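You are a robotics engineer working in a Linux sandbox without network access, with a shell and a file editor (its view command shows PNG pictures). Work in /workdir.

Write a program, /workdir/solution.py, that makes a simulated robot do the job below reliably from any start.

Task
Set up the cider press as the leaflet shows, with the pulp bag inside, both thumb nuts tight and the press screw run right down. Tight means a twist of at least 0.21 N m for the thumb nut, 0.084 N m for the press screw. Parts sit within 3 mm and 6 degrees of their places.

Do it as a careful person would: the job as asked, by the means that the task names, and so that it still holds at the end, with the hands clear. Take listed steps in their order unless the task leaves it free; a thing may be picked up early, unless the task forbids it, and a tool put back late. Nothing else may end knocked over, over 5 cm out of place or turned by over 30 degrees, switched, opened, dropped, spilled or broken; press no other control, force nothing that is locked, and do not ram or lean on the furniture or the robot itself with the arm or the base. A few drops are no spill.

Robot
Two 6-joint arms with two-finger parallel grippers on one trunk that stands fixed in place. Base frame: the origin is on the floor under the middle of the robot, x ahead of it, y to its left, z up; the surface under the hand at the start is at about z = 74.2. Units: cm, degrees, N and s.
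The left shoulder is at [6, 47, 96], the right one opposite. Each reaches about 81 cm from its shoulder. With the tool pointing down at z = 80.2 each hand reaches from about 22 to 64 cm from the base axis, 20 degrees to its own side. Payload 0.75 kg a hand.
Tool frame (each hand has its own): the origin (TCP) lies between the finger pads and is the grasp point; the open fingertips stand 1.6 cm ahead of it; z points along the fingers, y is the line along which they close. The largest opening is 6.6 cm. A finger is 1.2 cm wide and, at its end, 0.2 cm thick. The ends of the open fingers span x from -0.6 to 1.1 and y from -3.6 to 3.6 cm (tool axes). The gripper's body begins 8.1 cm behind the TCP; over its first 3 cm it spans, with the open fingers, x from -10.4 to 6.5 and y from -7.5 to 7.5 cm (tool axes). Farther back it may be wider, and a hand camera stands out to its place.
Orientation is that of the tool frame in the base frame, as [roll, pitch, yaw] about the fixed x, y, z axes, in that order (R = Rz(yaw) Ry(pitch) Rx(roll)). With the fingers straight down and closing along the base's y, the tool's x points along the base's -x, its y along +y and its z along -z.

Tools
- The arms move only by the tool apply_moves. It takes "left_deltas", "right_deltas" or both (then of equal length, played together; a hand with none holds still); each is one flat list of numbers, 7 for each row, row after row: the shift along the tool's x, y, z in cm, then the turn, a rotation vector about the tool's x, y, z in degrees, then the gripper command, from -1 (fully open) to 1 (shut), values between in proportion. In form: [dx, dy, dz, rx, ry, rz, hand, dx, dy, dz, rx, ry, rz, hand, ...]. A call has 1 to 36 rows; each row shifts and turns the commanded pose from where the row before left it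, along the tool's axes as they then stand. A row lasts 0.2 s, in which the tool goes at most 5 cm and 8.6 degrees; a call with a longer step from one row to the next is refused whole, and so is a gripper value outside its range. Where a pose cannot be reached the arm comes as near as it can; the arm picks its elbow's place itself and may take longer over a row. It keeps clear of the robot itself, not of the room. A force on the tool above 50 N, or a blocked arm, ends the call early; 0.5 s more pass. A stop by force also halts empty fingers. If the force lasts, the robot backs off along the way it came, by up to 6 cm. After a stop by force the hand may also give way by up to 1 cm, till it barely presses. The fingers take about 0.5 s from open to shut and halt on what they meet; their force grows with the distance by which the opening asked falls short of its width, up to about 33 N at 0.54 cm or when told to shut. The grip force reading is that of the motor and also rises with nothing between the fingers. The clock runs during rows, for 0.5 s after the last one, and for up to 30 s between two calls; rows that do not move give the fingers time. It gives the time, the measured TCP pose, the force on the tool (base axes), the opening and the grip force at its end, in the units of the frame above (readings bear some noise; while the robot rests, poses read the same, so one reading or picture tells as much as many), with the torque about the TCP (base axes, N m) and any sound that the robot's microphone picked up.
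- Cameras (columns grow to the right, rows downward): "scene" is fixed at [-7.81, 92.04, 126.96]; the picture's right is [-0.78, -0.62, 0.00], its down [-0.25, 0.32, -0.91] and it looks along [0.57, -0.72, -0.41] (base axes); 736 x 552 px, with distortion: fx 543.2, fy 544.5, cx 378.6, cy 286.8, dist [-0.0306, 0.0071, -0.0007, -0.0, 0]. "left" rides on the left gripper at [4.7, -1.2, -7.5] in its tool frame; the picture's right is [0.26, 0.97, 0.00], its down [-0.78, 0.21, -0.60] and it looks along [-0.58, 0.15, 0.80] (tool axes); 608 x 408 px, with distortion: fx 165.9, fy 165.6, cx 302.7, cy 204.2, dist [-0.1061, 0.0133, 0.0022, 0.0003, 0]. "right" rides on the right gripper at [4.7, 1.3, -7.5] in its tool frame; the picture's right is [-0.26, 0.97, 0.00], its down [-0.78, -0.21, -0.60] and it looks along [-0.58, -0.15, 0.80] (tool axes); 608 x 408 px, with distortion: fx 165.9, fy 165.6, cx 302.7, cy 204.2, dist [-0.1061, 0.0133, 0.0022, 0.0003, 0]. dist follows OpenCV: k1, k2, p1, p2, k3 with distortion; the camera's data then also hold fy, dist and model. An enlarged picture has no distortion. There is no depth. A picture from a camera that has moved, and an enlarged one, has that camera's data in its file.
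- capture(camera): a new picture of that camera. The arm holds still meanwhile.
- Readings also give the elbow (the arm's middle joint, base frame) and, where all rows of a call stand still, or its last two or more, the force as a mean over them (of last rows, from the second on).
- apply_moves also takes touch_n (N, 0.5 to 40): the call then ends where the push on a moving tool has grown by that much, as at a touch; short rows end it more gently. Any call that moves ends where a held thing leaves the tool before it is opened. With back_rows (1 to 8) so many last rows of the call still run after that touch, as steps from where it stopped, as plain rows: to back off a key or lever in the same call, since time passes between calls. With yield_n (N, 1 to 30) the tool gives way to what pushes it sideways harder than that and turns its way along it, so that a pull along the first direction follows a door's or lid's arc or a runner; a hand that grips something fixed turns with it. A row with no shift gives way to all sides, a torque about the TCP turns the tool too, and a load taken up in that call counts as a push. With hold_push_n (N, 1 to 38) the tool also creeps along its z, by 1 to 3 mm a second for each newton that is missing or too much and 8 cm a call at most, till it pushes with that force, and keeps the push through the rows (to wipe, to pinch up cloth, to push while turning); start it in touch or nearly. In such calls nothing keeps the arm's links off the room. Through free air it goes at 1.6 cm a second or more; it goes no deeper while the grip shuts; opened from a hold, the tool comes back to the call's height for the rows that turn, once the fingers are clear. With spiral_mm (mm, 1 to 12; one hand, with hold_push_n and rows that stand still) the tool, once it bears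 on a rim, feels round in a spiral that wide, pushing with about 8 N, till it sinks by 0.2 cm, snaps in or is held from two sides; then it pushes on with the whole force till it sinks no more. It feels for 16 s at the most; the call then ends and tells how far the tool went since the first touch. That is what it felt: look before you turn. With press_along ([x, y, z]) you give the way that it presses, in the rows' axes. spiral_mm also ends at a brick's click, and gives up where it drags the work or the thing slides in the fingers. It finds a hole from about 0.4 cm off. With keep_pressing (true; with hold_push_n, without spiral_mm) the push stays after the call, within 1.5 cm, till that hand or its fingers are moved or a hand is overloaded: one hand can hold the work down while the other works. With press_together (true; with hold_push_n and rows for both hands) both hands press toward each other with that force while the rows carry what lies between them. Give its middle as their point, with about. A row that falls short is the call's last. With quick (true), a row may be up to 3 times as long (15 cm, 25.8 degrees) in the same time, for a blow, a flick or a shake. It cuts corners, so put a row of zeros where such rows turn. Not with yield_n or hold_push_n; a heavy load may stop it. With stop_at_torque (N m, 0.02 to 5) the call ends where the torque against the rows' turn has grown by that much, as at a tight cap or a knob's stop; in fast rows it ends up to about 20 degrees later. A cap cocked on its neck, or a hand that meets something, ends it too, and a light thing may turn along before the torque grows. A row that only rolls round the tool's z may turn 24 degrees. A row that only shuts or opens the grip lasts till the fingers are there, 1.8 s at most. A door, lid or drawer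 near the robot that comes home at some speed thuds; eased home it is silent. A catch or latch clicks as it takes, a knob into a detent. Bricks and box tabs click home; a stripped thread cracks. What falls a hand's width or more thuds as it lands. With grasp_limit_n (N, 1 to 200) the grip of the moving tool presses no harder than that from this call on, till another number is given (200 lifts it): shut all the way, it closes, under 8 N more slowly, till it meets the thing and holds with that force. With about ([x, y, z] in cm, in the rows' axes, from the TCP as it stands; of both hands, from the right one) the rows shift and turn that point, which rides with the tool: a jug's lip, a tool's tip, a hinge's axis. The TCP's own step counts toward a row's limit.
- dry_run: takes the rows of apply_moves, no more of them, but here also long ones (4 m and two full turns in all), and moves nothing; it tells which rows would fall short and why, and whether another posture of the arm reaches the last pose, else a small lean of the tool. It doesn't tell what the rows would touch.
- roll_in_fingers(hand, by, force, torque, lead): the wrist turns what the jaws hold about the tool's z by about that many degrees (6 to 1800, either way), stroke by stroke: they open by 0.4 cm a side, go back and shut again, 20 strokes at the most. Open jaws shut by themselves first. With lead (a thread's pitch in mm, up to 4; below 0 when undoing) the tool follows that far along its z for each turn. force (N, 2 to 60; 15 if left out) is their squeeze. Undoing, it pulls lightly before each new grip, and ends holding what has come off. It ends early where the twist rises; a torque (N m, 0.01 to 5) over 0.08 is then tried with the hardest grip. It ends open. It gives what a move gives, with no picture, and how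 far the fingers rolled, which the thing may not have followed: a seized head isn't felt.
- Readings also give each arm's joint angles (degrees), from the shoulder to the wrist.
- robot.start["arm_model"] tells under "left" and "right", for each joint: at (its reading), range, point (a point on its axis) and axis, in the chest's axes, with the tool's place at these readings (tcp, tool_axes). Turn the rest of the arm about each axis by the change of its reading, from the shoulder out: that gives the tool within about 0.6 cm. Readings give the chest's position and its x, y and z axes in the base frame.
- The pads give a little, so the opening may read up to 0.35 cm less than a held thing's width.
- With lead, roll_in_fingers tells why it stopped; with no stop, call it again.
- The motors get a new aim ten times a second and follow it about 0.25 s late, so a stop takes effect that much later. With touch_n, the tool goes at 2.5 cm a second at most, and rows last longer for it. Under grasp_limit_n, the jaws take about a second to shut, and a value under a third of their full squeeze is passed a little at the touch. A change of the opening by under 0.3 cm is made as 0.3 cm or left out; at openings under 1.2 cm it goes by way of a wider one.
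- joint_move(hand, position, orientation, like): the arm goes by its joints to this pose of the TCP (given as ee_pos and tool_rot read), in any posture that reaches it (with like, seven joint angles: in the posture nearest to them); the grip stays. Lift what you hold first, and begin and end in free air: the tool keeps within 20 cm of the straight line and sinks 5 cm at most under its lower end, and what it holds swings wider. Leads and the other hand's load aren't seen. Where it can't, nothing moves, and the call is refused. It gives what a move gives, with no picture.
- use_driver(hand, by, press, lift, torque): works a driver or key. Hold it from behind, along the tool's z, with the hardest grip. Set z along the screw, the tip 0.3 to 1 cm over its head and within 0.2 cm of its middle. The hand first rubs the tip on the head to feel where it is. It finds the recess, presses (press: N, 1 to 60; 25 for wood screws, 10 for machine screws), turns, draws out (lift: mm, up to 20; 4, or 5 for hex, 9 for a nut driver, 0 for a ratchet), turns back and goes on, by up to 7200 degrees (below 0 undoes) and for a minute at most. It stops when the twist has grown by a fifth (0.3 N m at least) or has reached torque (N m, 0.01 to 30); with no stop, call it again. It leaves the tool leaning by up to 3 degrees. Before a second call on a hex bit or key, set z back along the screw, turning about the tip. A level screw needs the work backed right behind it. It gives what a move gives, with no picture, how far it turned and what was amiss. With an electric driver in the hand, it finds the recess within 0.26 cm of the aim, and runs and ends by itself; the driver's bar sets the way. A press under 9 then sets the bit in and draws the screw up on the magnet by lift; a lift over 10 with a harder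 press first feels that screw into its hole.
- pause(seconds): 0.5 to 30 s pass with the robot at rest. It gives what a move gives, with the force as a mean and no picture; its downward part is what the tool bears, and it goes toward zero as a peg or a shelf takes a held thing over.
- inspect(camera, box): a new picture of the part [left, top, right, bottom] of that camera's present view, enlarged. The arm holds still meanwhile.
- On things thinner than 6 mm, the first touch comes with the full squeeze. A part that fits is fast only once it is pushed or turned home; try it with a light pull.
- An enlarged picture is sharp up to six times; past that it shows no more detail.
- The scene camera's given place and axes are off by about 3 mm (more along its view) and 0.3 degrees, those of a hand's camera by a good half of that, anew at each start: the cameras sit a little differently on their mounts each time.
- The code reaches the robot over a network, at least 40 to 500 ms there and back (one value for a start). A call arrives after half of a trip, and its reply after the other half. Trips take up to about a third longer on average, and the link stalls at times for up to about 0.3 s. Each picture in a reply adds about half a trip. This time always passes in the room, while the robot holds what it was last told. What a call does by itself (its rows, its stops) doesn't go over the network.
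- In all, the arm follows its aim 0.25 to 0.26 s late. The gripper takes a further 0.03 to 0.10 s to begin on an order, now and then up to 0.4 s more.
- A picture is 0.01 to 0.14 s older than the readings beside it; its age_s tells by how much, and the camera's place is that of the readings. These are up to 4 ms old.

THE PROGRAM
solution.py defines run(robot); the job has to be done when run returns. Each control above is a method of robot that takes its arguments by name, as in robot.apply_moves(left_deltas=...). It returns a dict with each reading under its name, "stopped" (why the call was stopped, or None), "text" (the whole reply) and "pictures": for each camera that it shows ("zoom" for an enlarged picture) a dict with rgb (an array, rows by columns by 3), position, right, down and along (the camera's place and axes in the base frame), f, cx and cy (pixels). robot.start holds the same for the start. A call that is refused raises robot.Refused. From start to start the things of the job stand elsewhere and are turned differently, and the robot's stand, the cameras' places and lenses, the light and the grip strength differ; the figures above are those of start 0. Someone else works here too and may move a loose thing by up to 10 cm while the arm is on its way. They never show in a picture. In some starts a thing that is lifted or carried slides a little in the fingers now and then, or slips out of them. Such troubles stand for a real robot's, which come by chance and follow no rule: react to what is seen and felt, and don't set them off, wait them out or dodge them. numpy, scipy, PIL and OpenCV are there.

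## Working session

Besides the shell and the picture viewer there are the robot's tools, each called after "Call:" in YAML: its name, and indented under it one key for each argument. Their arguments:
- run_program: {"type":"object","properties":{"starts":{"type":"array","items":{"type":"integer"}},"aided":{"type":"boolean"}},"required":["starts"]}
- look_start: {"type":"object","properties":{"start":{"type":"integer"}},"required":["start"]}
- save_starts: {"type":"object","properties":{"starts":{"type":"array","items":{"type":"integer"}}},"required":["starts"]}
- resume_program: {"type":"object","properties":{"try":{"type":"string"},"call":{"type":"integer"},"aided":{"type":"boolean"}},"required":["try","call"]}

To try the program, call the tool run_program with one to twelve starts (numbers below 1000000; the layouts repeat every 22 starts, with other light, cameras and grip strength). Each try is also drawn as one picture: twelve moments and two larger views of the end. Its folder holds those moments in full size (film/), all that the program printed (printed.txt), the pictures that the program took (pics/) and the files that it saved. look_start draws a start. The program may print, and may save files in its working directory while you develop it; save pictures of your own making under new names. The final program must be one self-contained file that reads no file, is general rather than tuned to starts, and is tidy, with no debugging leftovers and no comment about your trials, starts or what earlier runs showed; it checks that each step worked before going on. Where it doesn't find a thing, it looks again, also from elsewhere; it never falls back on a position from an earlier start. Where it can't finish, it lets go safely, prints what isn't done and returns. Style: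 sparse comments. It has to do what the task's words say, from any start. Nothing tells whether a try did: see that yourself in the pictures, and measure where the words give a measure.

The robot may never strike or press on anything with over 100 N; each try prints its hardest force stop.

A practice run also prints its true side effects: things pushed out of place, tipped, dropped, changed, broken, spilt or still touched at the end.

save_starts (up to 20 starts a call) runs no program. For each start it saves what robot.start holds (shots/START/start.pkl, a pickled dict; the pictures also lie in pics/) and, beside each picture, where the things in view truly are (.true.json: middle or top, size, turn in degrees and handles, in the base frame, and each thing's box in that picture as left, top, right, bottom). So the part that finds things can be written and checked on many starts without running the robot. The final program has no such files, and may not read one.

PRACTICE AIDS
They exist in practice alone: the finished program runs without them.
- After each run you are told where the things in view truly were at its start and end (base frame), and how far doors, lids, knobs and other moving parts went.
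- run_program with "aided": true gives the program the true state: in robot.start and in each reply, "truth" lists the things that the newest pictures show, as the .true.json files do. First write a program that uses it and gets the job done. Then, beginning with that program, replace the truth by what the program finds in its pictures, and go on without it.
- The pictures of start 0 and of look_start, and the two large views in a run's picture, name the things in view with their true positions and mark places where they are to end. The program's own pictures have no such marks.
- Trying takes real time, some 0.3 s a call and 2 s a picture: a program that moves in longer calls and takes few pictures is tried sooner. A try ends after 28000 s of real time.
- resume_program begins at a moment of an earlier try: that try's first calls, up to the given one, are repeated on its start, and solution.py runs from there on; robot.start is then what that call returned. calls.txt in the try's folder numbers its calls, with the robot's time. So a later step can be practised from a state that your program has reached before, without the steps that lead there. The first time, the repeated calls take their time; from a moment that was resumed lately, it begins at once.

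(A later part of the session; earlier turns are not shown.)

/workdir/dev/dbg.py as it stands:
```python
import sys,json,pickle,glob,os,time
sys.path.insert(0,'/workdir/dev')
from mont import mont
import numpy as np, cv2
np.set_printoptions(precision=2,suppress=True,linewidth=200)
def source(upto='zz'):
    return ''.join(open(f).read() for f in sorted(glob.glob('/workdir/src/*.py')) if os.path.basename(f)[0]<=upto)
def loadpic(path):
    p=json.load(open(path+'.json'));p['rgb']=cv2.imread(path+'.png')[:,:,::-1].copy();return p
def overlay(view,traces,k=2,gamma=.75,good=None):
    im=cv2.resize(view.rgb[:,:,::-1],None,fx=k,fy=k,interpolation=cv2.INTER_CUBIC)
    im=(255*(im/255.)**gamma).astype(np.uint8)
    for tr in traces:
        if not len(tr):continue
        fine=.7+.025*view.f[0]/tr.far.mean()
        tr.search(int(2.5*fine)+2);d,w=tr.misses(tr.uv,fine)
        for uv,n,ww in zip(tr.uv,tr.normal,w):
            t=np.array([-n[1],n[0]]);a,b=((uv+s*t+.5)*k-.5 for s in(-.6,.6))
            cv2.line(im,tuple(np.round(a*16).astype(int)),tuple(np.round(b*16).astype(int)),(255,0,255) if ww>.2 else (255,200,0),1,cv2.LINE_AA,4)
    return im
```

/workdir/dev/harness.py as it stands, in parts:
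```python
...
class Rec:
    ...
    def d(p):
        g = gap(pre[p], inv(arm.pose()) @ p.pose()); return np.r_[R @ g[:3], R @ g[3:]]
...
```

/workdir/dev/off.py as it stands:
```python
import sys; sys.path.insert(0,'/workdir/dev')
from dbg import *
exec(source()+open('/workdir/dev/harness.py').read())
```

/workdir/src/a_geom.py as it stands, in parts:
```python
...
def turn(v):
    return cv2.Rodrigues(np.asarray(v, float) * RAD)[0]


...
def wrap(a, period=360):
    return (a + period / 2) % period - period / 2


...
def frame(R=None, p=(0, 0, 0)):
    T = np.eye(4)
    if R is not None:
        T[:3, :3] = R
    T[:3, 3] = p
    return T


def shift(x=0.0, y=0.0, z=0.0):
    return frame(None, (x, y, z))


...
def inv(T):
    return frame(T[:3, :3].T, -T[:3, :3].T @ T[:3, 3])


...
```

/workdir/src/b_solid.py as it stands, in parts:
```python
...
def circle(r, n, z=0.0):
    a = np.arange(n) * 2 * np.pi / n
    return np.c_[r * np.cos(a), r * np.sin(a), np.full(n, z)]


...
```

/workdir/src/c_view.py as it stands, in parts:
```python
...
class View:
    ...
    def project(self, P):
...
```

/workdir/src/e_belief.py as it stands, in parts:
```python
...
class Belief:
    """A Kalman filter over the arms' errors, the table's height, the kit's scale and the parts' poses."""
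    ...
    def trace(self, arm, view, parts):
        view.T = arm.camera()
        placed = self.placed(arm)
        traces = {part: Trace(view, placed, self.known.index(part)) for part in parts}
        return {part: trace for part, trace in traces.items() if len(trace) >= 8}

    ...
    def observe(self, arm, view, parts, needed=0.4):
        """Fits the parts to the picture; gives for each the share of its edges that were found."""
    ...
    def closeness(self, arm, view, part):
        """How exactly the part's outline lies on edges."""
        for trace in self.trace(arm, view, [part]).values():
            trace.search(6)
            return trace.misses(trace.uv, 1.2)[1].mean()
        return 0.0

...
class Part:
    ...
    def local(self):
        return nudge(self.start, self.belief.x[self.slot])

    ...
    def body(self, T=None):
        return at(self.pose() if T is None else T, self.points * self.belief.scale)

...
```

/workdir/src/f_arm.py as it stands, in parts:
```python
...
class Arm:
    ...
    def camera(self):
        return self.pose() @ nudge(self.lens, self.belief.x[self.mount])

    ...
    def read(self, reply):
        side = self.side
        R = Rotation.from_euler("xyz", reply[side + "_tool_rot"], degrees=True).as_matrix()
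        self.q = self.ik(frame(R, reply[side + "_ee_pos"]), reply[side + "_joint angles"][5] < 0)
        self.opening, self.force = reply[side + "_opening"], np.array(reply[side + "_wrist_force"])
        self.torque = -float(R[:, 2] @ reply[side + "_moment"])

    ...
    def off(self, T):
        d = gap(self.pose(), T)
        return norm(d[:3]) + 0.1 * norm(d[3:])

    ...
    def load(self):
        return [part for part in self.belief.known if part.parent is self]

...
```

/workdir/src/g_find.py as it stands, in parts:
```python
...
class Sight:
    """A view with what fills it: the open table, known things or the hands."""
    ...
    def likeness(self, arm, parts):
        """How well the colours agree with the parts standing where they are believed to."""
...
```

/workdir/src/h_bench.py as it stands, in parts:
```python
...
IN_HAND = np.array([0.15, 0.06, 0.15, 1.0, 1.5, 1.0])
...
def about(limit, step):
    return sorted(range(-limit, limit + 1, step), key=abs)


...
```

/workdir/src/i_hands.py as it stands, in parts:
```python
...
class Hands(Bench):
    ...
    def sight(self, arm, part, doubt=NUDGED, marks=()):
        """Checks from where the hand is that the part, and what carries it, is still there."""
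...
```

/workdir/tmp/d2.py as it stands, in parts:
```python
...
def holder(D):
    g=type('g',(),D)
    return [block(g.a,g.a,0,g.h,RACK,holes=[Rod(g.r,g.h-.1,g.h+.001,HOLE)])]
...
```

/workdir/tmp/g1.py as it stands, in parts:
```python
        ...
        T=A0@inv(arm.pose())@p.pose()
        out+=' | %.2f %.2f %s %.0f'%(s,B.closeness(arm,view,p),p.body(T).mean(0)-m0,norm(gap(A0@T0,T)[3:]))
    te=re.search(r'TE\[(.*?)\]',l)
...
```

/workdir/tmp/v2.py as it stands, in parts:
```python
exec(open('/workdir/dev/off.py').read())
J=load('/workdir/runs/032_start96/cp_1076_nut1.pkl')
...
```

View /workdir/tmp/a.png

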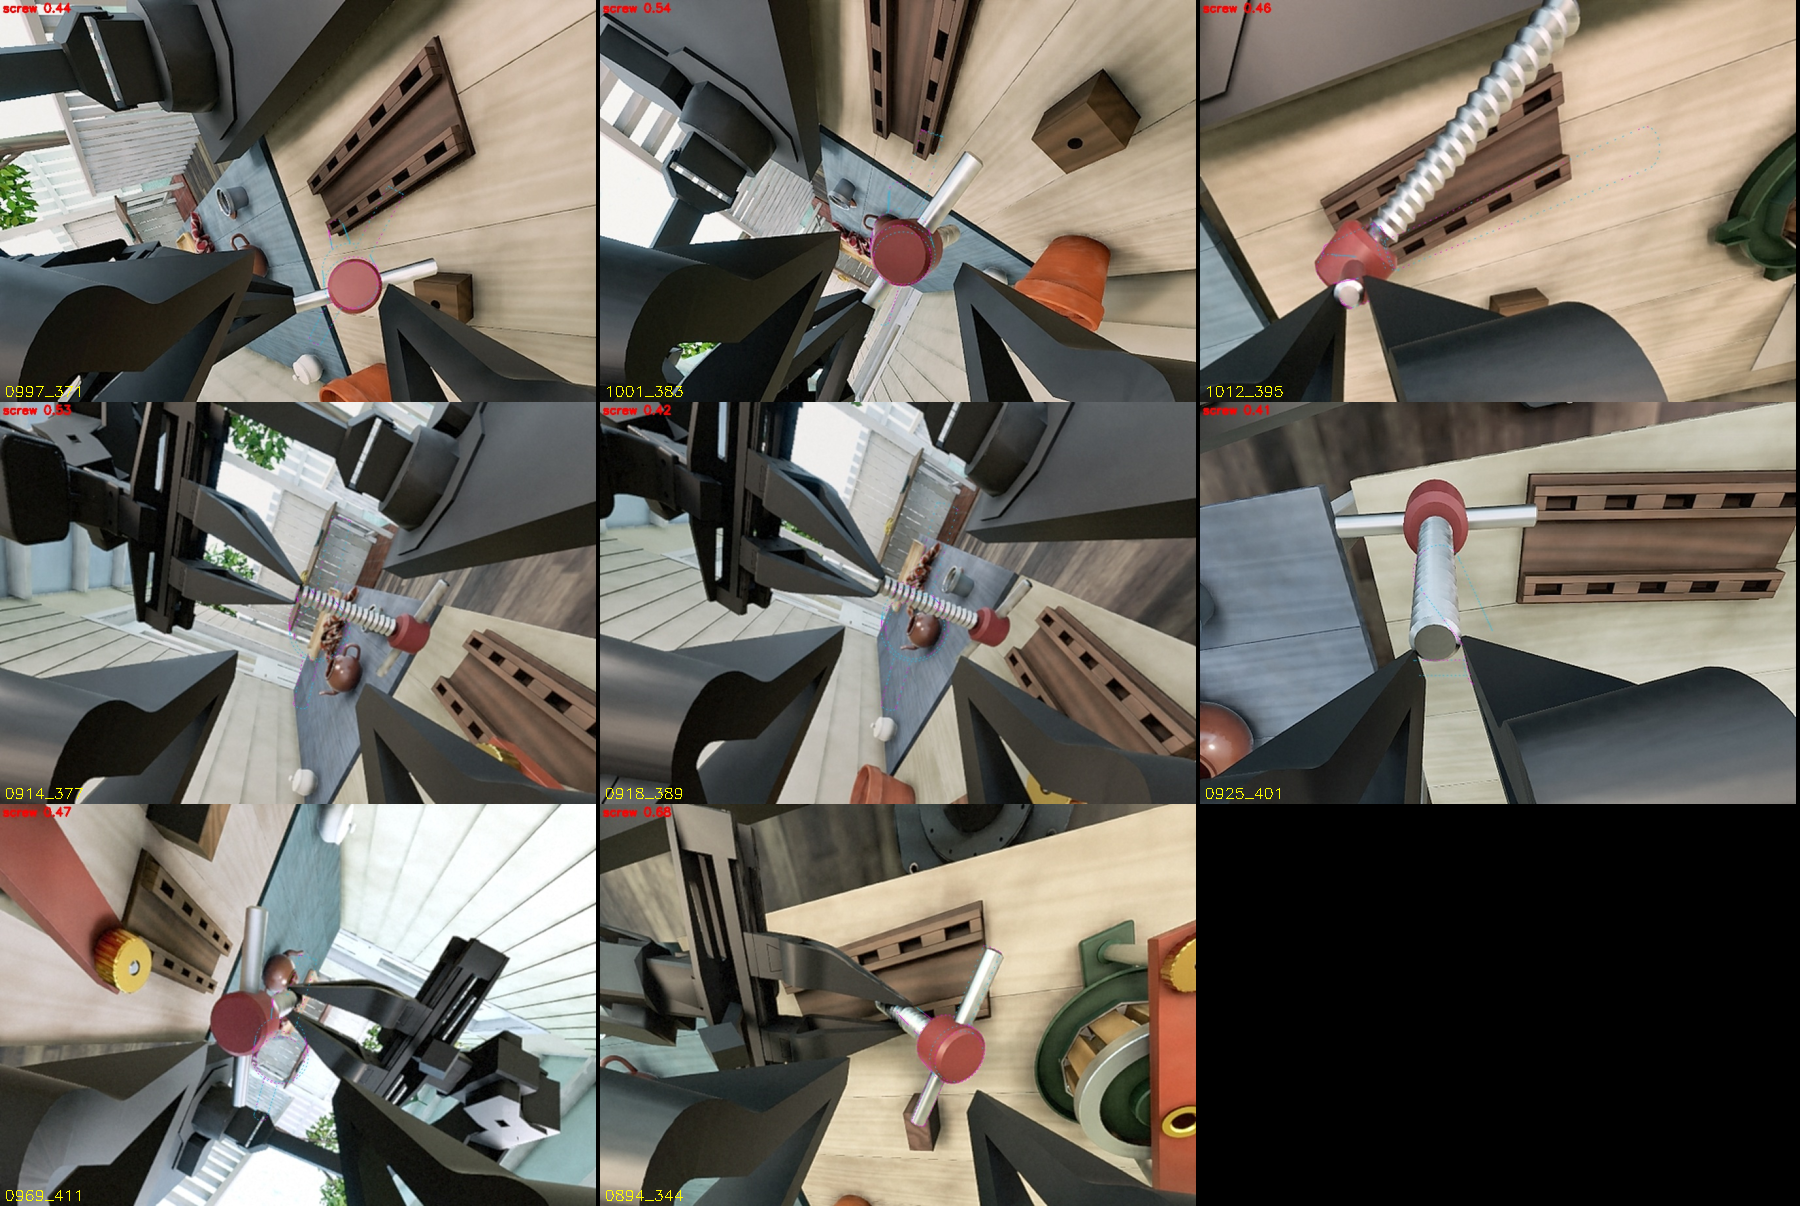

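```bash
cd /workdir && sed -n 1,125p src/g_find.py; cat dev/holdeval.py | head -30; grep -c "leant" runs/0{27,28,29,32}_*/replies.txt 2>/dev/null | grep -v ':0'; grep -h "slid " runs/032_*/log.txt runs/029_*/log.txt | awk '{print $4}' | sort | uniq -c
```

```text
# ---------------------------------------------------------------- finding things

# Mean and spread of log brightness, log red/green and log green/blue, against the table's colour.
COLOURS = {NOTHING: ([-0.1, 0, 0], [0.3, 0.025, 0.05]), DARK: ([-1.4, -0.38, 0.13], [0.6, 0.13, 0.1]),
           RED: ([-0.75, 0.65, 0.05], [0.4, 0.2, 0.2]), WOOD: ([-0.7, 0.19, 0.3], [0.4, 0.08, 0.13]),
           CLOTH: ([-0.3, 0.05, 0.2], [0.25, 0.05, 0.1]), RACK: ([-1.4, 0.21, 0.14], [0.5, 0.08, 0.13]),
           BRASS: ([-0.5, 0.19, 0.85], [0.45, 0.12, 0.35]), STEEL: ([-0.25, -0.06, -0.09], [0.45, 0.05, 0.07]),
           UNKNOWN: ([-1, 0, 0], [1.2, 0.3, 0.3])}
BENCH = np.array([[18.0, -60.0], [82.0, 68.0]])
CHART = np.mgrid[0:100, -70:80, 0:1][..., 0].transpose(1, 2, 0)


def cells(P):
    """Where points lie on a chart of the table, 1 cm a cell."""
    return tuple(np.moveaxis(np.clip(np.round(P[..., :2]).astype(int) + [0, 70], 0, [99, 149]), -1, 0))


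class Sight:
    """A view with what fills it: the open table, known things or the hands."""

    def __init__(self, arm, view):
        self.view, self.table, self.q, self.placed = view, arm.belief.table, arm.q, []
        grid = np.mgrid[2:view.size[1]:5, 2:view.size[0]:5][::-1].transpose(1, 2, 0)
        uv = grid.reshape(-1, 2)
        self.rays, self.open = view.rays(uv), np.ones(grid.shape[:2], np.float32)
        self.cover(arm.belief.placed(arm))
        ground = view.on_level(uv, self.table)[:, :2]
        bare = (self.open.ravel() > 0) & np.all((ground > BENCH[0] + 8) & (ground < BENCH[1] - 8), 1)
        self.soft = cv2.blur(view.rgb, (3, 3))
        rgb = self.soft[uv[:, 1], uv[:, 0]][bare if bare.sum() > 50 else slice(None)] + 4.0
        rgb = rgb[rgb.sum(1) >= 0.7 * np.percentile(rgb.sum(1), 80)]
        burnt, self.white = rgb.max(1) > 254, np.median(rgb, 0)
        if 20 < (~burnt).sum() < burnt.sum():
            self.white = unit(np.median(rgb[~burnt], 0)) * norm(self.white) * (0.85 + 0.3 * burnt.mean())

    def cover(self, placed):
        self.placed += placed
        self.open *= first_hit(placed, self.view.T[:3, 3], self.rays)[2].reshape(self.open.shape) < 0

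    def open_at(self, P, uv):
        ahead = (P - self.view.T[:3, 3]) @ self.view.T[:3, 2] > 8
        return ahead & (self.view.sample(self.open, (uv - 2) / 5) > 0.99)

    def table_votes(self, P):
        """1 where these points look like the bare table, -1 where they don't, 0 where they aren't seen."""
        uv = self.view.project(P)
        light = self.view.sample(self.soft, uv).sum(-1) > 0.55 * self.white.sum()
        return self.open_at(P, uv) * np.where(light, 1, -1)

    def evidence(self, uv):
        """For each material, how likely it is that these pixels show it."""
        r, g, b = np.moveaxis(np.log((self.view.sample(self.soft, uv) + 4.0) / self.white), -1, 0)
        colour = np.stack([(r + g + b) / 3, r - g, g - b], -1).astype(np.float32)
        odds = {material: (1 + (((colour - np.float32(mean)) / np.float32(spread)) ** 2).sum(-1) / 6) ** -4.5 / np.prod(spread)
                for material, (mean, spread) in COLOURS.items()}
        total = sum(odds.values())
        return {material: np.float32(o / total) for material, o in odds.items()}

    def odds(self, materials):
        """Half-size maps of how far the known things are and, from -1 to 1, of each material against theirs."""
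        uv = np.mgrid[0:self.view.size[1]:2, 0:self.view.size[0]:2][::-1].transpose(1, 2, 0)
        far, known, _ = (a.reshape(uv.shape[:2]) for a in first_hit(self.placed, self.view.T[:3, 3], self.view.rays(uv)))
        evidence = self.evidence(uv)
        rival = evidence[UNKNOWN] + sum(e * (known == m) for m, e in evidence.items())
        return np.float32(np.dstack([np.minimum(far, 200)] + [(evidence[m] - rival) / (evidence[m] + rival) for m in materials]))

    def likeness(self, arm, parts):
        """How well the colours agree with the parts standing where they are believed to."""
        uv = self.view.project(np.concatenate([part.body() for part in parts]))
        uv = uv[self.view.inside(uv)]
        if len(uv) < 10:
            return 0.0
        _, material, owner = first_hit(arm.belief.placed(arm), self.view.T[:3, 3], self.view.rays(uv))
        evidence, own = self.evidence(uv), np.isin(owner, [arm.belief.known.index(part) for part in parts])
        hits = [evidence[m][own & (material == m)] for m in set(material[own]) & set(COLOURS) - {UNKNOWN}]
        return float(np.concatenate(hits).mean()) if hits else 0.0

    def candidates(self, part, zone, count=3):
        """The best poses for the part, by its outline and colours in the picture redrawn from above."""
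        scale = part.belief.scale
        z, density = self.table + part.level * scale, 3.0
        rest = part.rests()[0]
        size = np.linalg.norm(part.body(rest)[:, :2], axis=1).max() + 1.5
        xs, ys = (np.arange(zone[0][k] - size, zone[1][k] + size, 1 / density) for k in (0, 1))
        P = np.stack([*np.meshgrid(xs, ys), np.full((len(ys), len(xs)), z)], -1)
        uv = self.view.project(P)
        clear = np.float32(self.open_at(P, uv))
        chart = View(dict(rgb=self.view.sample(self.view.rgb, uv), f=400 * density, cx=len(xs) // 2, cy=len(ys) // 2,
                          right=[1, 0, 0], down=[0, 1, 0], along=UP, position=[0, 0, -400]))
        evidence = {m: e * clear for m, e in self.evidence(uv).items()}
        clear = cv2.erode(clear, np.ones((3, 3)))
        edges, faces = self.template(part, rest, size)
        reach = int(size * density) + 1
        best, best_yaw = np.zeros((2, len(ys) - 2 * reach, len(xs) - 2 * reach), np.float32)
        for yaw in np.arange(0, (part.period or 1) if rest[2, 2] > 0.9 else 360, min(90 / size, 10)):
            R = rz(yaw)[:2, :2]
            marks = [(p, chart.edge_map(round((way + yaw) / 22.5), sign, 1, clear), 1 / len(edges)) for p, way, sign in edges]
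            score = np.zeros_like(best)
            for p, image, weight in marks + [(p, evidence[material], weight) for p, material, weight in faces]:
                u, v = np.round(R @ p * density).astype(int) + reach
                score += np.float32(weight) * image[v:v + best.shape[0], u:u + best.shape[1]]
            best_yaw[score > best], best = yaw, np.maximum(score, best)
        found = []
        for _ in range(count):
            _, score, _, (u, v) = cv2.minMaxLoc(best)
            found.append((score, frame(rz(best_yaw[v, u]), [xs[u + reach], ys[v + reach], 0]) @ rest))
            cv2.circle(best, (u, v), int(0.6 * size * density), 0, -1)
        return found

    @staticmethod
    def template(part, rest, size):
        """Edges (place, direction, sign) and faces (place, material, weight) of the part seen from above."""
        scale = part.belief.scale
        placed, eye = [(part.solids, rest, scale)], np.array([0, 0, 400.0])
        above = View(dict(rgb=np.zeros((300, 300, 3), np.uint8), f=3200, cx=150, cy=150,
                          right=[1, 0, 0], down=[0, -1, 0], along=-UP, position=eye))
        trace = Trace(above, placed, 0, 3)
        P = at(rest, trace.p * scale)
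        level = np.flatnonzero(np.abs(P[:, 2] - part.level * scale) < 1.5)
        edges = [(P[i, :2], -heading(trace.normal[i]), int(trace.sign[i])) for i in level[::len(level) // 60 + 1]]
        P = np.random.default_rng(0).uniform(-size, size, (3000, 3)) * [1, 1, 0]
        P = P[np.linalg.norm(P, axis=1) < size]
        far, material, owner = first_hit(placed, eye, (P - eye) / 400)
import sys; sys.path.insert(0,'/workdir/dev')
from off import *
import off
off.log=lambda *a:None
off.Belief.observe=off._obs
S=pickle.load(open('tmp/holdset.pkl','rb'))
def ev(fit,show=True,sel=None):
    E=[];SH=[];t=time.time()
    for f,c,_,_ in (S if sel is None else [S[i] for i in sel]):
        b,arm,view,parts,a,k=load(f)
        sh=fit(b,arm,view,parts)
        e=(parts[0].point(z=STAVE_LENGTH/2)-at(parts[1].pose(),c))@parts[0].pose()[:3,:3]
        E.append(e);SH.append(sh)
    E=np.array(E);SH=np.array(SH);m=np.median(E,0);D=np.abs(E-m)
    print('median',m,'std',E.std(0),'x>0.12,0.2,0.3:',[(D[:,0]>v).sum() for v in (.12,.2,.3)],'y>0.12:',(D[:,1]>.12).sum(),'z>0.3:',(D[:,2]>.3).sum(),'share',np.percentile(SH,[0,5,25,50]),'%.0fs'%(time.time()-t))
    if show:
        for i in np.flatnonzero((D[:,0]>0.17)|(D[:,1]>0.15)): print('  ',i if sel is None else sel[i],S[i if sel is None else sel[i]][0][5:],'%.2f'%SH[i],E[i])
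    return E,SH
if __name__=='__main__': ev(lambda b,arm,view,parts:b.observe(arm,view,parts)[parts[0]])
runs/032_start105/replies.txt:4
      6 bag
      8 hoop
     28 screw
      1 stave
```

```bash
cd /workdir && cat > tmp/v3.py <<'E'
exec(open('/workdir/dev/off.py').read())
import glob,re
log=lambda *a:None
Belief.observe=_obs
name=sys.argv[1]
ims=[]
for lf in sorted(glob.glob('/workdir/runs/02[789]_*/log.txt')+glob.glob('/workdir/runs/032_*/log.txt')):
    for l in open(lf):
        m=re.match(r'#(\d+) t\d+ slid (\w+) ([\d.]+) ([\d.]+)',l)
        if not m or m[2]!=name: continue
        f=sorted(glob.glob(lf[:-7]+'ob/%04d_*.pkl'%int(m[1])))
        if not f: continue
        belief,arm,view,parts,a,k=load(f[0]);part=parts[0];holder=part.parent;T=part.local()
        x,P=belief.x,belief.P;pivot=shift(z=1.05);t0=time.time()
        view.T=arm.camera();sight=Sight(arm,view)
        A=about(176,8)
        poses=[pivot@frame(turn([0,a,0]))@inv(pivot)@T for a in A]
        def put(E):
            belief.x,belief.P=x.copy(),P.copy();part.put(holder,E,3*IN_HAND);view.T=arm.camera()
        L=[]
        for E in poses: put(E);L.append(sight.likeness(arm,[part]))
        R=[]
        for k,E in enumerate(poses):
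            put(E);sh=belief.observe(arm,view,parts)[part];view.T=arm.camera()
            R.append((sh,belief.closeness(arm,view,part),sight.likeness(arm,[part]),L[k],A[k],sorted(L,reverse=True).index(L[k]),len(belief.trace(arm,view,[part]).get(part,())),belief.x,belief.P,E))
        R.sort(key=lambda r:-(r[0]+3*r[1]+2*r[2]))
        b=R[0];o=next(r for r in R if abs(wrap(r[4]-b[4]))>30)
        print(len(ims),lf[14:-8],m[1],arm.side[0],holder.side[0],'%.2f %.2f'%(float(m[3]),float(m[4])),'| sh %.2f cl %.2f lk %.2f lk0 %.2f a %d rank %d n %d'%b[:7],'| sh %.2f cl %.2f lk %.2f lk0 %.2f a %d rank %d n %d'%o[:7],'%.1fs'%(time.time()-t0),flush=True)
        belief.x,belief.P,part.start=b[7:]
        im=dbg.overlay(view,belief.trace(arm,view,[part]).values(),1.0);cv2.putText(im,str(len(ims)),(4,28),0,1,(0,0,255),2)
        for uv in view.project(part.body()): cv2.circle(im,tuple(int(v) for v in uv),2,(0,255,0),-1)
        ims.append(cv2.resize(im,(330,222),interpolation=cv2.INTER_AREA))
ims+=[ims[0]*0]*(-len(ims)%6)
cv2.imwrite('/workdir/tmp/a.png',np.vstack([np.hstack(ims[i:i+6]) for i in range(0,len(ims),6)]))
E
export OMP_NUM_THREADS=1 OPENBLAS_NUM_THREADS=1; python3 tmp/v3.py screw
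```

```text
0 028_start13 938 l l 0.58 0.63 | sh 0.62 cl 0.39 lk 0.68 lk0 0.63 a 0 rank 3 n 218 | sh 0.54 cl 0.34 lk 0.55 lk0 0.29 a -64 rank 37 n 219 5.4s
1 028_start38 900 l l 0.45 0.68 | sh 0.69 cl 0.42 lk 0.64 lk0 0.54 a 8 rank 4 n 229 | sh 0.40 cl 0.21 lk 0.60 lk0 0.60 a -24 rank 0 n 223 5.4s
2 028_start39 927 l r 0.47 0.79 | sh 0.76 cl 0.48 lk 0.76 lk0 0.66 a 24 rank 5 n 219 | sh 0.68 cl 0.41 lk 0.71 lk0 0.71 a -160 rank 3 n 61 4.2s
3 028_start41 997 l l 0.61 0.81 | sh 0.77 cl 0.44 lk 0.54 lk0 0.06 a 16 rank 43 n 95 | sh 0.71 cl 0.33 lk 0.37 lk0 0.31 a -128 rank 3 n 65 6.0s
4 029_start34 969 l r 0.42 0.82 | sh 0.72 cl 0.42 lk 0.70 lk0 0.68 a -16 rank 0 n 210 | sh 0.61 cl 0.34 lk 0.53 lk0 0.52 a 112 rank 2 n 64 3.9s
5 029_start60 894 l r 0.27 0.79 | sh 0.77 cl 0.49 lk 0.76 lk0 0.73 a -24 rank 0 n 200 | sh 0.50 cl 0.30 lk 0.49 lk0 0.45 a 168 rank 4 n 94 4.5s
6 029_start63 965 l l 0.59 0.89 | sh 0.90 cl 0.49 lk 0.55 lk0 0.09 a 16 rank 27 n 114 | sh 0.72 cl 0.38 lk 0.59 lk0 0.22 a -144 rank 17 n 53 6.0s
7 029_start63 970 l l 0.49 0.91 | sh 0.91 cl 0.63 lk 0.64 lk0 0.64 a -24 rank 0 n 94 | sh 0.66 cl 0.45 lk 0.46 lk0 0.08 a 8 rank 26 n 91 6.4s
8 032_start105 914 l r 0.48 0.65 | sh 0.83 cl 0.50 lk 0.63 lk0 0.52 a 88 rank 10 n 158 | sh 0.64 cl 0.37 lk 0.72 lk0 0.72 a -168 rank 2 n 68 4.4s
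9 032_start105 918 l r 0.38 0.51 | sh 0.64 cl 0.37 lk 0.82 lk0 0.69 a -136 rank 2 n 45 | sh 0.62 cl 0.41 lk 0.64 lk0 0.49 a 96 rank 16 n 152 4.2s
10 032_start105 925 r r 0.39 0.67 | sh 1.00 cl 0.84 lk 0.70 lk0 0.09 a -128 rank 32 n 29 | sh 0.85 cl 0.70 lk 0.63 lk0 0.08 a -88 rank 34 n 35 4.2s
11 032_start105 928 r r 0.46 0.65 | sh 1.00 cl 0.82 lk 0.53 lk0 0.63 a -136 rank 3 n 20 | sh 1.00 cl 0.70 lk 0.54 lk0 0.52 a -96 rank 7 n 25 4.0s
12 032_start105 931 r r 0.33 0.62 | sh 1.00 cl 0.80 lk 0.18 lk0 0.17 a -64 rank 25 n 11 | sh 0.95 cl 0.50 lk 0.11 lk0 0.16 a -96 rank 26 n 17 4.1s
13 032_start105 934 r r 0.37 0.53 | sh 0.93 cl 0.56 lk 0.25 lk0 0.03 a -88 rank 35 n 24 | sh 0.58 cl 0.32 lk 0.40 lk0 0.22 a 168 rank 9 n 26 3.3s
14 032_start105 938 r r 0.44 0.68 | sh 1.00 cl 0.68 lk 0.20 lk0 0.17 a -72 rank 30 n 10 | sh 0.57 cl 0.33 lk 0.42 lk0 0.34 a 176 rank 7 n 52 4.3s
15 032_start105 977 l r 0.37 0.85 | sh 0.85 cl 0.54 lk 0.75 lk0 0.59 a -24 rank 1 n 212 | sh 0.55 cl 0.38 lk 0.65 lk0 0.53 a 112 rank 6 n 56 3.5s
16 032_start90 997 l r 0.30 0.61 | sh 0.68 cl 0.44 lk 0.34 lk0 0.40 a 72 rank 0 n 179 | sh 0.61 cl 0.38 lk 0.33 lk0 0.07 a 40 rank 34 n 190 4.0s
17 032_start90 1001 l r 0.51 0.57 | sh 0.84 cl 0.41 lk 0.73 lk0 0.48 a -136 rank 11 n 51 | sh 0.82 cl 0.41 lk 0.71 lk0 0.76 a -104 rank 1 n 48 3.8s
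18 032_start90 1012 r r 0.42 0.73 | sh 0.67 cl 0.34 lk 0.06 lk0 0.04 a -144 rank 33 n 70 | sh 0.54 cl 0.24 lk 0.23 lk0 0.21 a 8 rank 2 n 227 4.6s
19 032_start90 1015 r r 0.57 0.85 | sh 0.75 cl 0.44 lk 0.55 lk0 0.25 a 16 rank 3 n 176 | sh 0.52 cl 0.25 lk 0.45 lk0 0.16 a 48 rank 10 n 213 5.5s
20 032_start90 1019 r r 0.50 0.85 | sh 0.80 cl 0.42 lk 0.50 lk0 0.64 a 16 rank 0 n 143 | sh 0.66 cl 0.30 lk 0.43 lk0 0.08 a 48 rank 21 n 122 5.6s
21 032_start90 1044 l r 0.23 0.84 | sh 0.86 cl 0.60 lk 0.66 lk0 0.47 a 24 rank 4 n 177 | sh 0.57 cl 0.40 lk 0.41 lk0 0.37 a -144 rank 11 n 91 4.0s
22 032_start96 1137 r r 0.57 0.71 | sh 0.70 cl 0.42 lk 0.59 lk0 0.53 a 8 rank 7 n 269 | sh 0.54 cl 0.28 lk 0.58 lk0 0.29 a -72 rank 28 n 129 4.7s
23 032_start96 1173 l r 0.35 0.44 | sh 0.77 cl 0.51 lk 0.66 lk0 0.40 a 88 rank 23 n 148 | sh 0.73 cl 0.51 lk 0.62 lk0 0.47 a 120 rank 13 n 150 3.8s
24 032_start96 1182 l r 0.30 0.42 | sh 0.73 cl 0.53 lk 0.65 lk0 0.55 a 152 rank 3 n 125 | sh 0.54 cl 0.37 lk 0.71 lk0 0.34 a 120 rank 10 n 125 3.8s
25 032_start96 1189 r r 0.27 0.44 | sh 0.81 cl 0.51 lk 0.88 lk0 0.66 a 160 rank 2 n 111 | sh 0.77 cl 0.49 lk 0.48 lk0 0.51 a -160 rank 11 n 39 3.6s
26 032_start96 1191 r r 0.36 0.47 | sh 0.87 cl 0.55 lk 0.93 lk0 0.57 a 176 rank 5 n 67 | sh 0.72 cl 0.46 lk 0.64 lk0 0.42 a -136 rank 13 n 29 3.6s
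27 032_start96 1194 r r 0.58 0.84 | sh 0.90 cl 0.59 lk 0.52 lk0 0.43 a -160 rank 10 n 38 | sh 0.59 cl 0.34 lk 0.57 lk0 0.61 a 136 rank 0 n 121 3.5s
28 032_start96 1241 l r 0.43 0.47 | sh 0.75 cl 0.50 lk 0.67 lk0 0.54 a -104 rank 2 n 164 | sh 0.73 cl 0.47 lk 0.66 lk0 0.37 a -64 rank 18 n 154 3.9s
29 032_start96 1245 l r 0.36 0.49 | sh 0.82 cl 0.55 lk 0.70 lk0 0.55 a -104 rank 4 n 167 | sh 0.67 cl 0.42 lk 0.61 lk0 0.53 a -64 rank 6 n 174 3.9s
30 032_start96 1255 r r 0.42 0.62 | sh 0.79 cl 0.52 lk 0.67 lk0 0.35 a -144 rank 8 n 103 | sh 0.55 cl 0.41 lk 0.59 lk0 0.21 a 176 rank 28 n 31 3.3s
31 032_start96 1262 r r 0.60 0.83 | sh 0.83 cl 0.59 lk 0.76 lk0 0.69 a 176 rank 0 n 52 | sh 0.68 cl 0.45 lk 0.28 lk0 0.30 a -8 rank 38 n 57 3.6s
```

View /workdir/tmp/a.png

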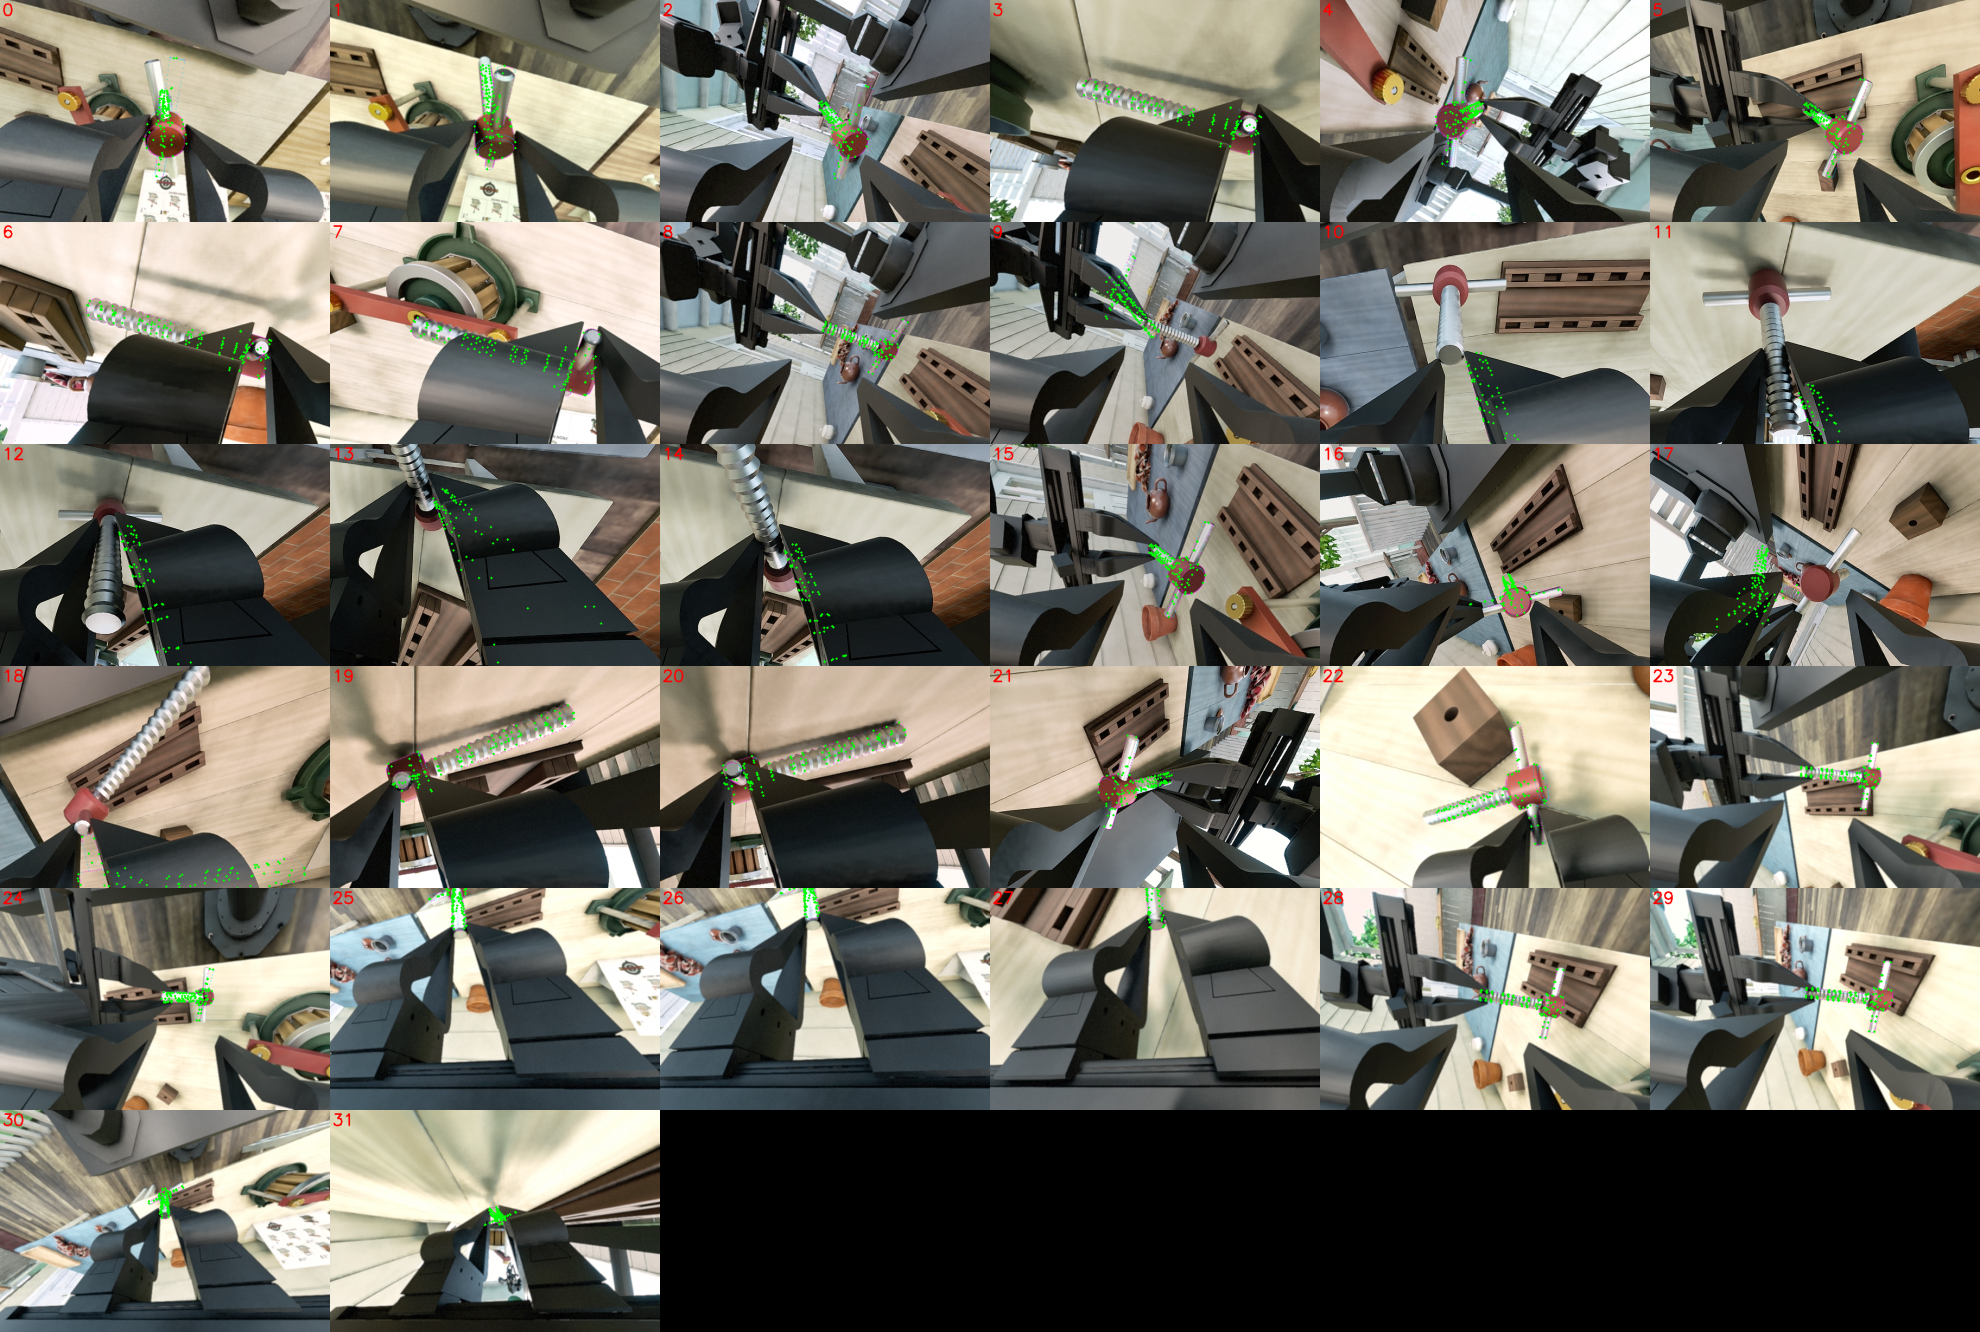

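```bash
cd /workdir && sed -n 130,200p src/g_find.py; cat src/a_geom.py | sed -n 1,109p
```

```text
        return edges, ([(P[i, :2], material[i], 1 / len(on)) for i in on]
                       + [(P[i, :2], main, -0.7 / len(around)) for i in around])


class Silhouettes:
    """Rates poses of a part by how much of its colours it covers, in several sights of a zone of the table."""

    def __init__(self, part, sights, top, zone, height, step):
        materials = list(dict.fromkeys(solid.material for solid in part.solids))
        points, self.normals, kinds = skin(part.solids, 130)
        self.part, self.middle, self.random = part, part.body(np.eye(4)).mean(0), np.random.default_rng(0)
        self.points, kinds = points * part.belief.scale - self.middle, np.equal.outer(kinds, materials)
        self.weights = 4 * kinds / (kinds.sum(0) + 1) ** 0.5 / (kinds.sum(0) ** 0.5).sum()
        self.maps = [(sight, sight.odds(materials)) for sight in sights]
        P = np.stack(np.meshgrid(*(np.arange(*ends, step) for ends in (*zone.T, (0.3, height))), indexing="ij"), -1)
        haze = sum(self.odds(sight, maps, P)[..., 0] for sight, maps in self.maps)
        haze[cv2.dilate(top, np.ones((5, 5)))[cells(P)] == 0] = -np.inf
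        self.seeds = P.reshape(-1, 3)[np.argsort(haze, None)[-1500:]]

    @staticmethod
    def odds(sight, maps, P):
        P = P + sight.table * UP
        seen = View.sample(maps, sight.view.project(P) / 2)
        return np.where(seen[..., :1] > np.linalg.norm(P - sight.view.T[:3, 3], axis=-1, keepdims=True), seen[..., 1:], -0.1)

    def scores(self, R, p):
        P, N, covered = self.points @ R.transpose(0, 2, 1) + p[:, None], self.normals @ R.transpose(0, 2, 1), 0
        for sight, maps in self.maps:
            back = sight.view.T[:3, 3] - sight.table * UP - P
            facing = np.maximum((N * back).sum(-1), 0) / np.linalg.norm(back, axis=-1)
            covered += (facing * (self.odds(sight, maps, P) * self.weights).sum(-1)).sum(1) / len(self.maps)
        low = P[..., 2].min(1)
        return covered + 0.5 * np.minimum(low + 0.3, 0) - 0.005 * low

    def score(self, T):
        return self.scores(T[None, :3, :3], at(T, [self.middle]))[0]

    def likely_poses(self, rest, leaning):
        """The two unlike poses that rate best: resting thus on the table, or leaning from that on anything."""
        part, random, free = self.part, self.random, np.array([1, 1, leaning, leaning, leaning, 1])
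        R = (Rotation.from_rotvec(random.normal(0, 0.5 * leaning, (4000, 3)))
             * Rotation.from_rotvec(random.uniform(0, 2 * np.pi, (4000, 1)) * UP)).as_matrix() @ rest[:3, :3]
        p = random.choice(self.seeds, 4000) - np.einsum("nij,nj->ni", R, random.choice(self.points[self.weights[:, 0] > 0], 4000))
        if not leaning:
            p[:, 2] = at(rest, self.middle)[2]
        best = self.scores(R, p)
        for size, kept in zip(*np.geomspace((1.2, 300), (0.12, 30), 50 + 80 * leaning).T):
            order = np.argsort(-best)[:int(kept)]
            R, p, best = R[order], p[order], best[order]
            d = random.normal(0, size, (len(p), 6)) * free * (random.random((len(p), 6)) < 0.6)
            turned, shifted = Rotation.from_rotvec(0.3 * d[:, 3:]).as_matrix() @ R, p + d[:, :3]
            new = self.scores(turned, shifted)
            R[new > best], p[new > best], best = turned[new > best], shifted[new > best], np.maximum(new, best)
        found = []
        for k in np.argsort(-best):
            T = frame(R[k], p[k] - R[k] @ self.middle)
            if len(found) < 2 and all(max(part.distance([P], E) for P in part.body(T)[::3]) > 0.4 for _, E in found):
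                found.append((best[k], T))
        return found

    def guesses(self):
        """Poses over the table for a part that may have fallen; the likeliest first."""
        found = sorted((c for how in product(self.part.rests(), (0, 1)) for c in self.likely_poses(*how)), key=lambda c: -c[0])
        log("guesses", [round(float(s), 2) for s, _ in found])
        return [T for score, T in found if score > max(0.6 * found[0][0], 0)]
"""Sets up the cider press.

Models of the parts are fitted to the hand cameras' pictures, which also calibrates the arms. The left hand draws
the base within reach and fits the parts in the leaflet's order; the right hand passes it what lies on its side.
Each step is checked, and begun again after a mishap."""
from itertools import product

import cv2
import numpy as np
from scipy.cluster.vq import kmeans2, vq
from scipy.linalg import block_diag, eigvalsh
from scipy.spatial import ConvexHull
from scipy.spatial.transform import Rotation

UP = np.array([0.0, 0.0, 1.0])
RAD = np.pi / 180
RANDOM = np.random.default_rng(0)


class Trouble(Exception):
    pass


class Dropped(Trouble):
    pass


class Unseen(Trouble):
    pass


# ---------------------------------------------------------------- geometry (cm, degrees)

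def norm(v):
    return float(np.linalg.norm(v))


def unit(v):
    v = np.asarray(v, float)
    return v / max(norm(v), 1e-12)


def flat(v):
    return np.array([v[0], v[1], 0.0])


def turn(v):
    return cv2.Rodrigues(np.asarray(v, float) * RAD)[0]


def turn_of(R):
    return Rotation.from_matrix(R).as_rotvec() / RAD


def rz(a):
    return turn([0, 0, a])


def heading(v):
    return float(np.arctan2(v[1], v[0]) / RAD)


def bearing(a):
    return np.array([np.cos(a * RAD), np.sin(a * RAD), 0.0])


def wrap(a, period=360):
    return (a + period / 2) % period - period / 2


def angle(a, b):
    return float(np.arccos(np.clip(unit(a) @ unit(b), -1, 1)) / RAD)


def frame(R=None, p=(0, 0, 0)):
    T = np.eye(4)
    if R is not None:
        T[:3, :3] = R
    T[:3, 3] = p
    return T


def shift(x=0.0, y=0.0, z=0.0):
    return frame(None, (x, y, z))


def moved(T, d):
    return frame(T[:3, :3], T[:3, 3] + d)


def inv(T):
    return frame(T[:3, :3].T, -T[:3, :3].T @ T[:3, 3])


def at(T, P):
    return np.asarray(P, float) @ T[:3, :3].T + T[:3, 3]


def nudge(T, d):
    return frame(turn(d[3:]) @ T[:3, :3], T[:3, 3] + d[:3])


def gap(A, B):
    return np.r_[B[:3, 3] - A[:3, 3], turn_of(B[:3, :3] @ A[:3, :3].T)]


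def upright(R):
    u, _, vt = np.linalg.svd(R)
    return u @ vt
```

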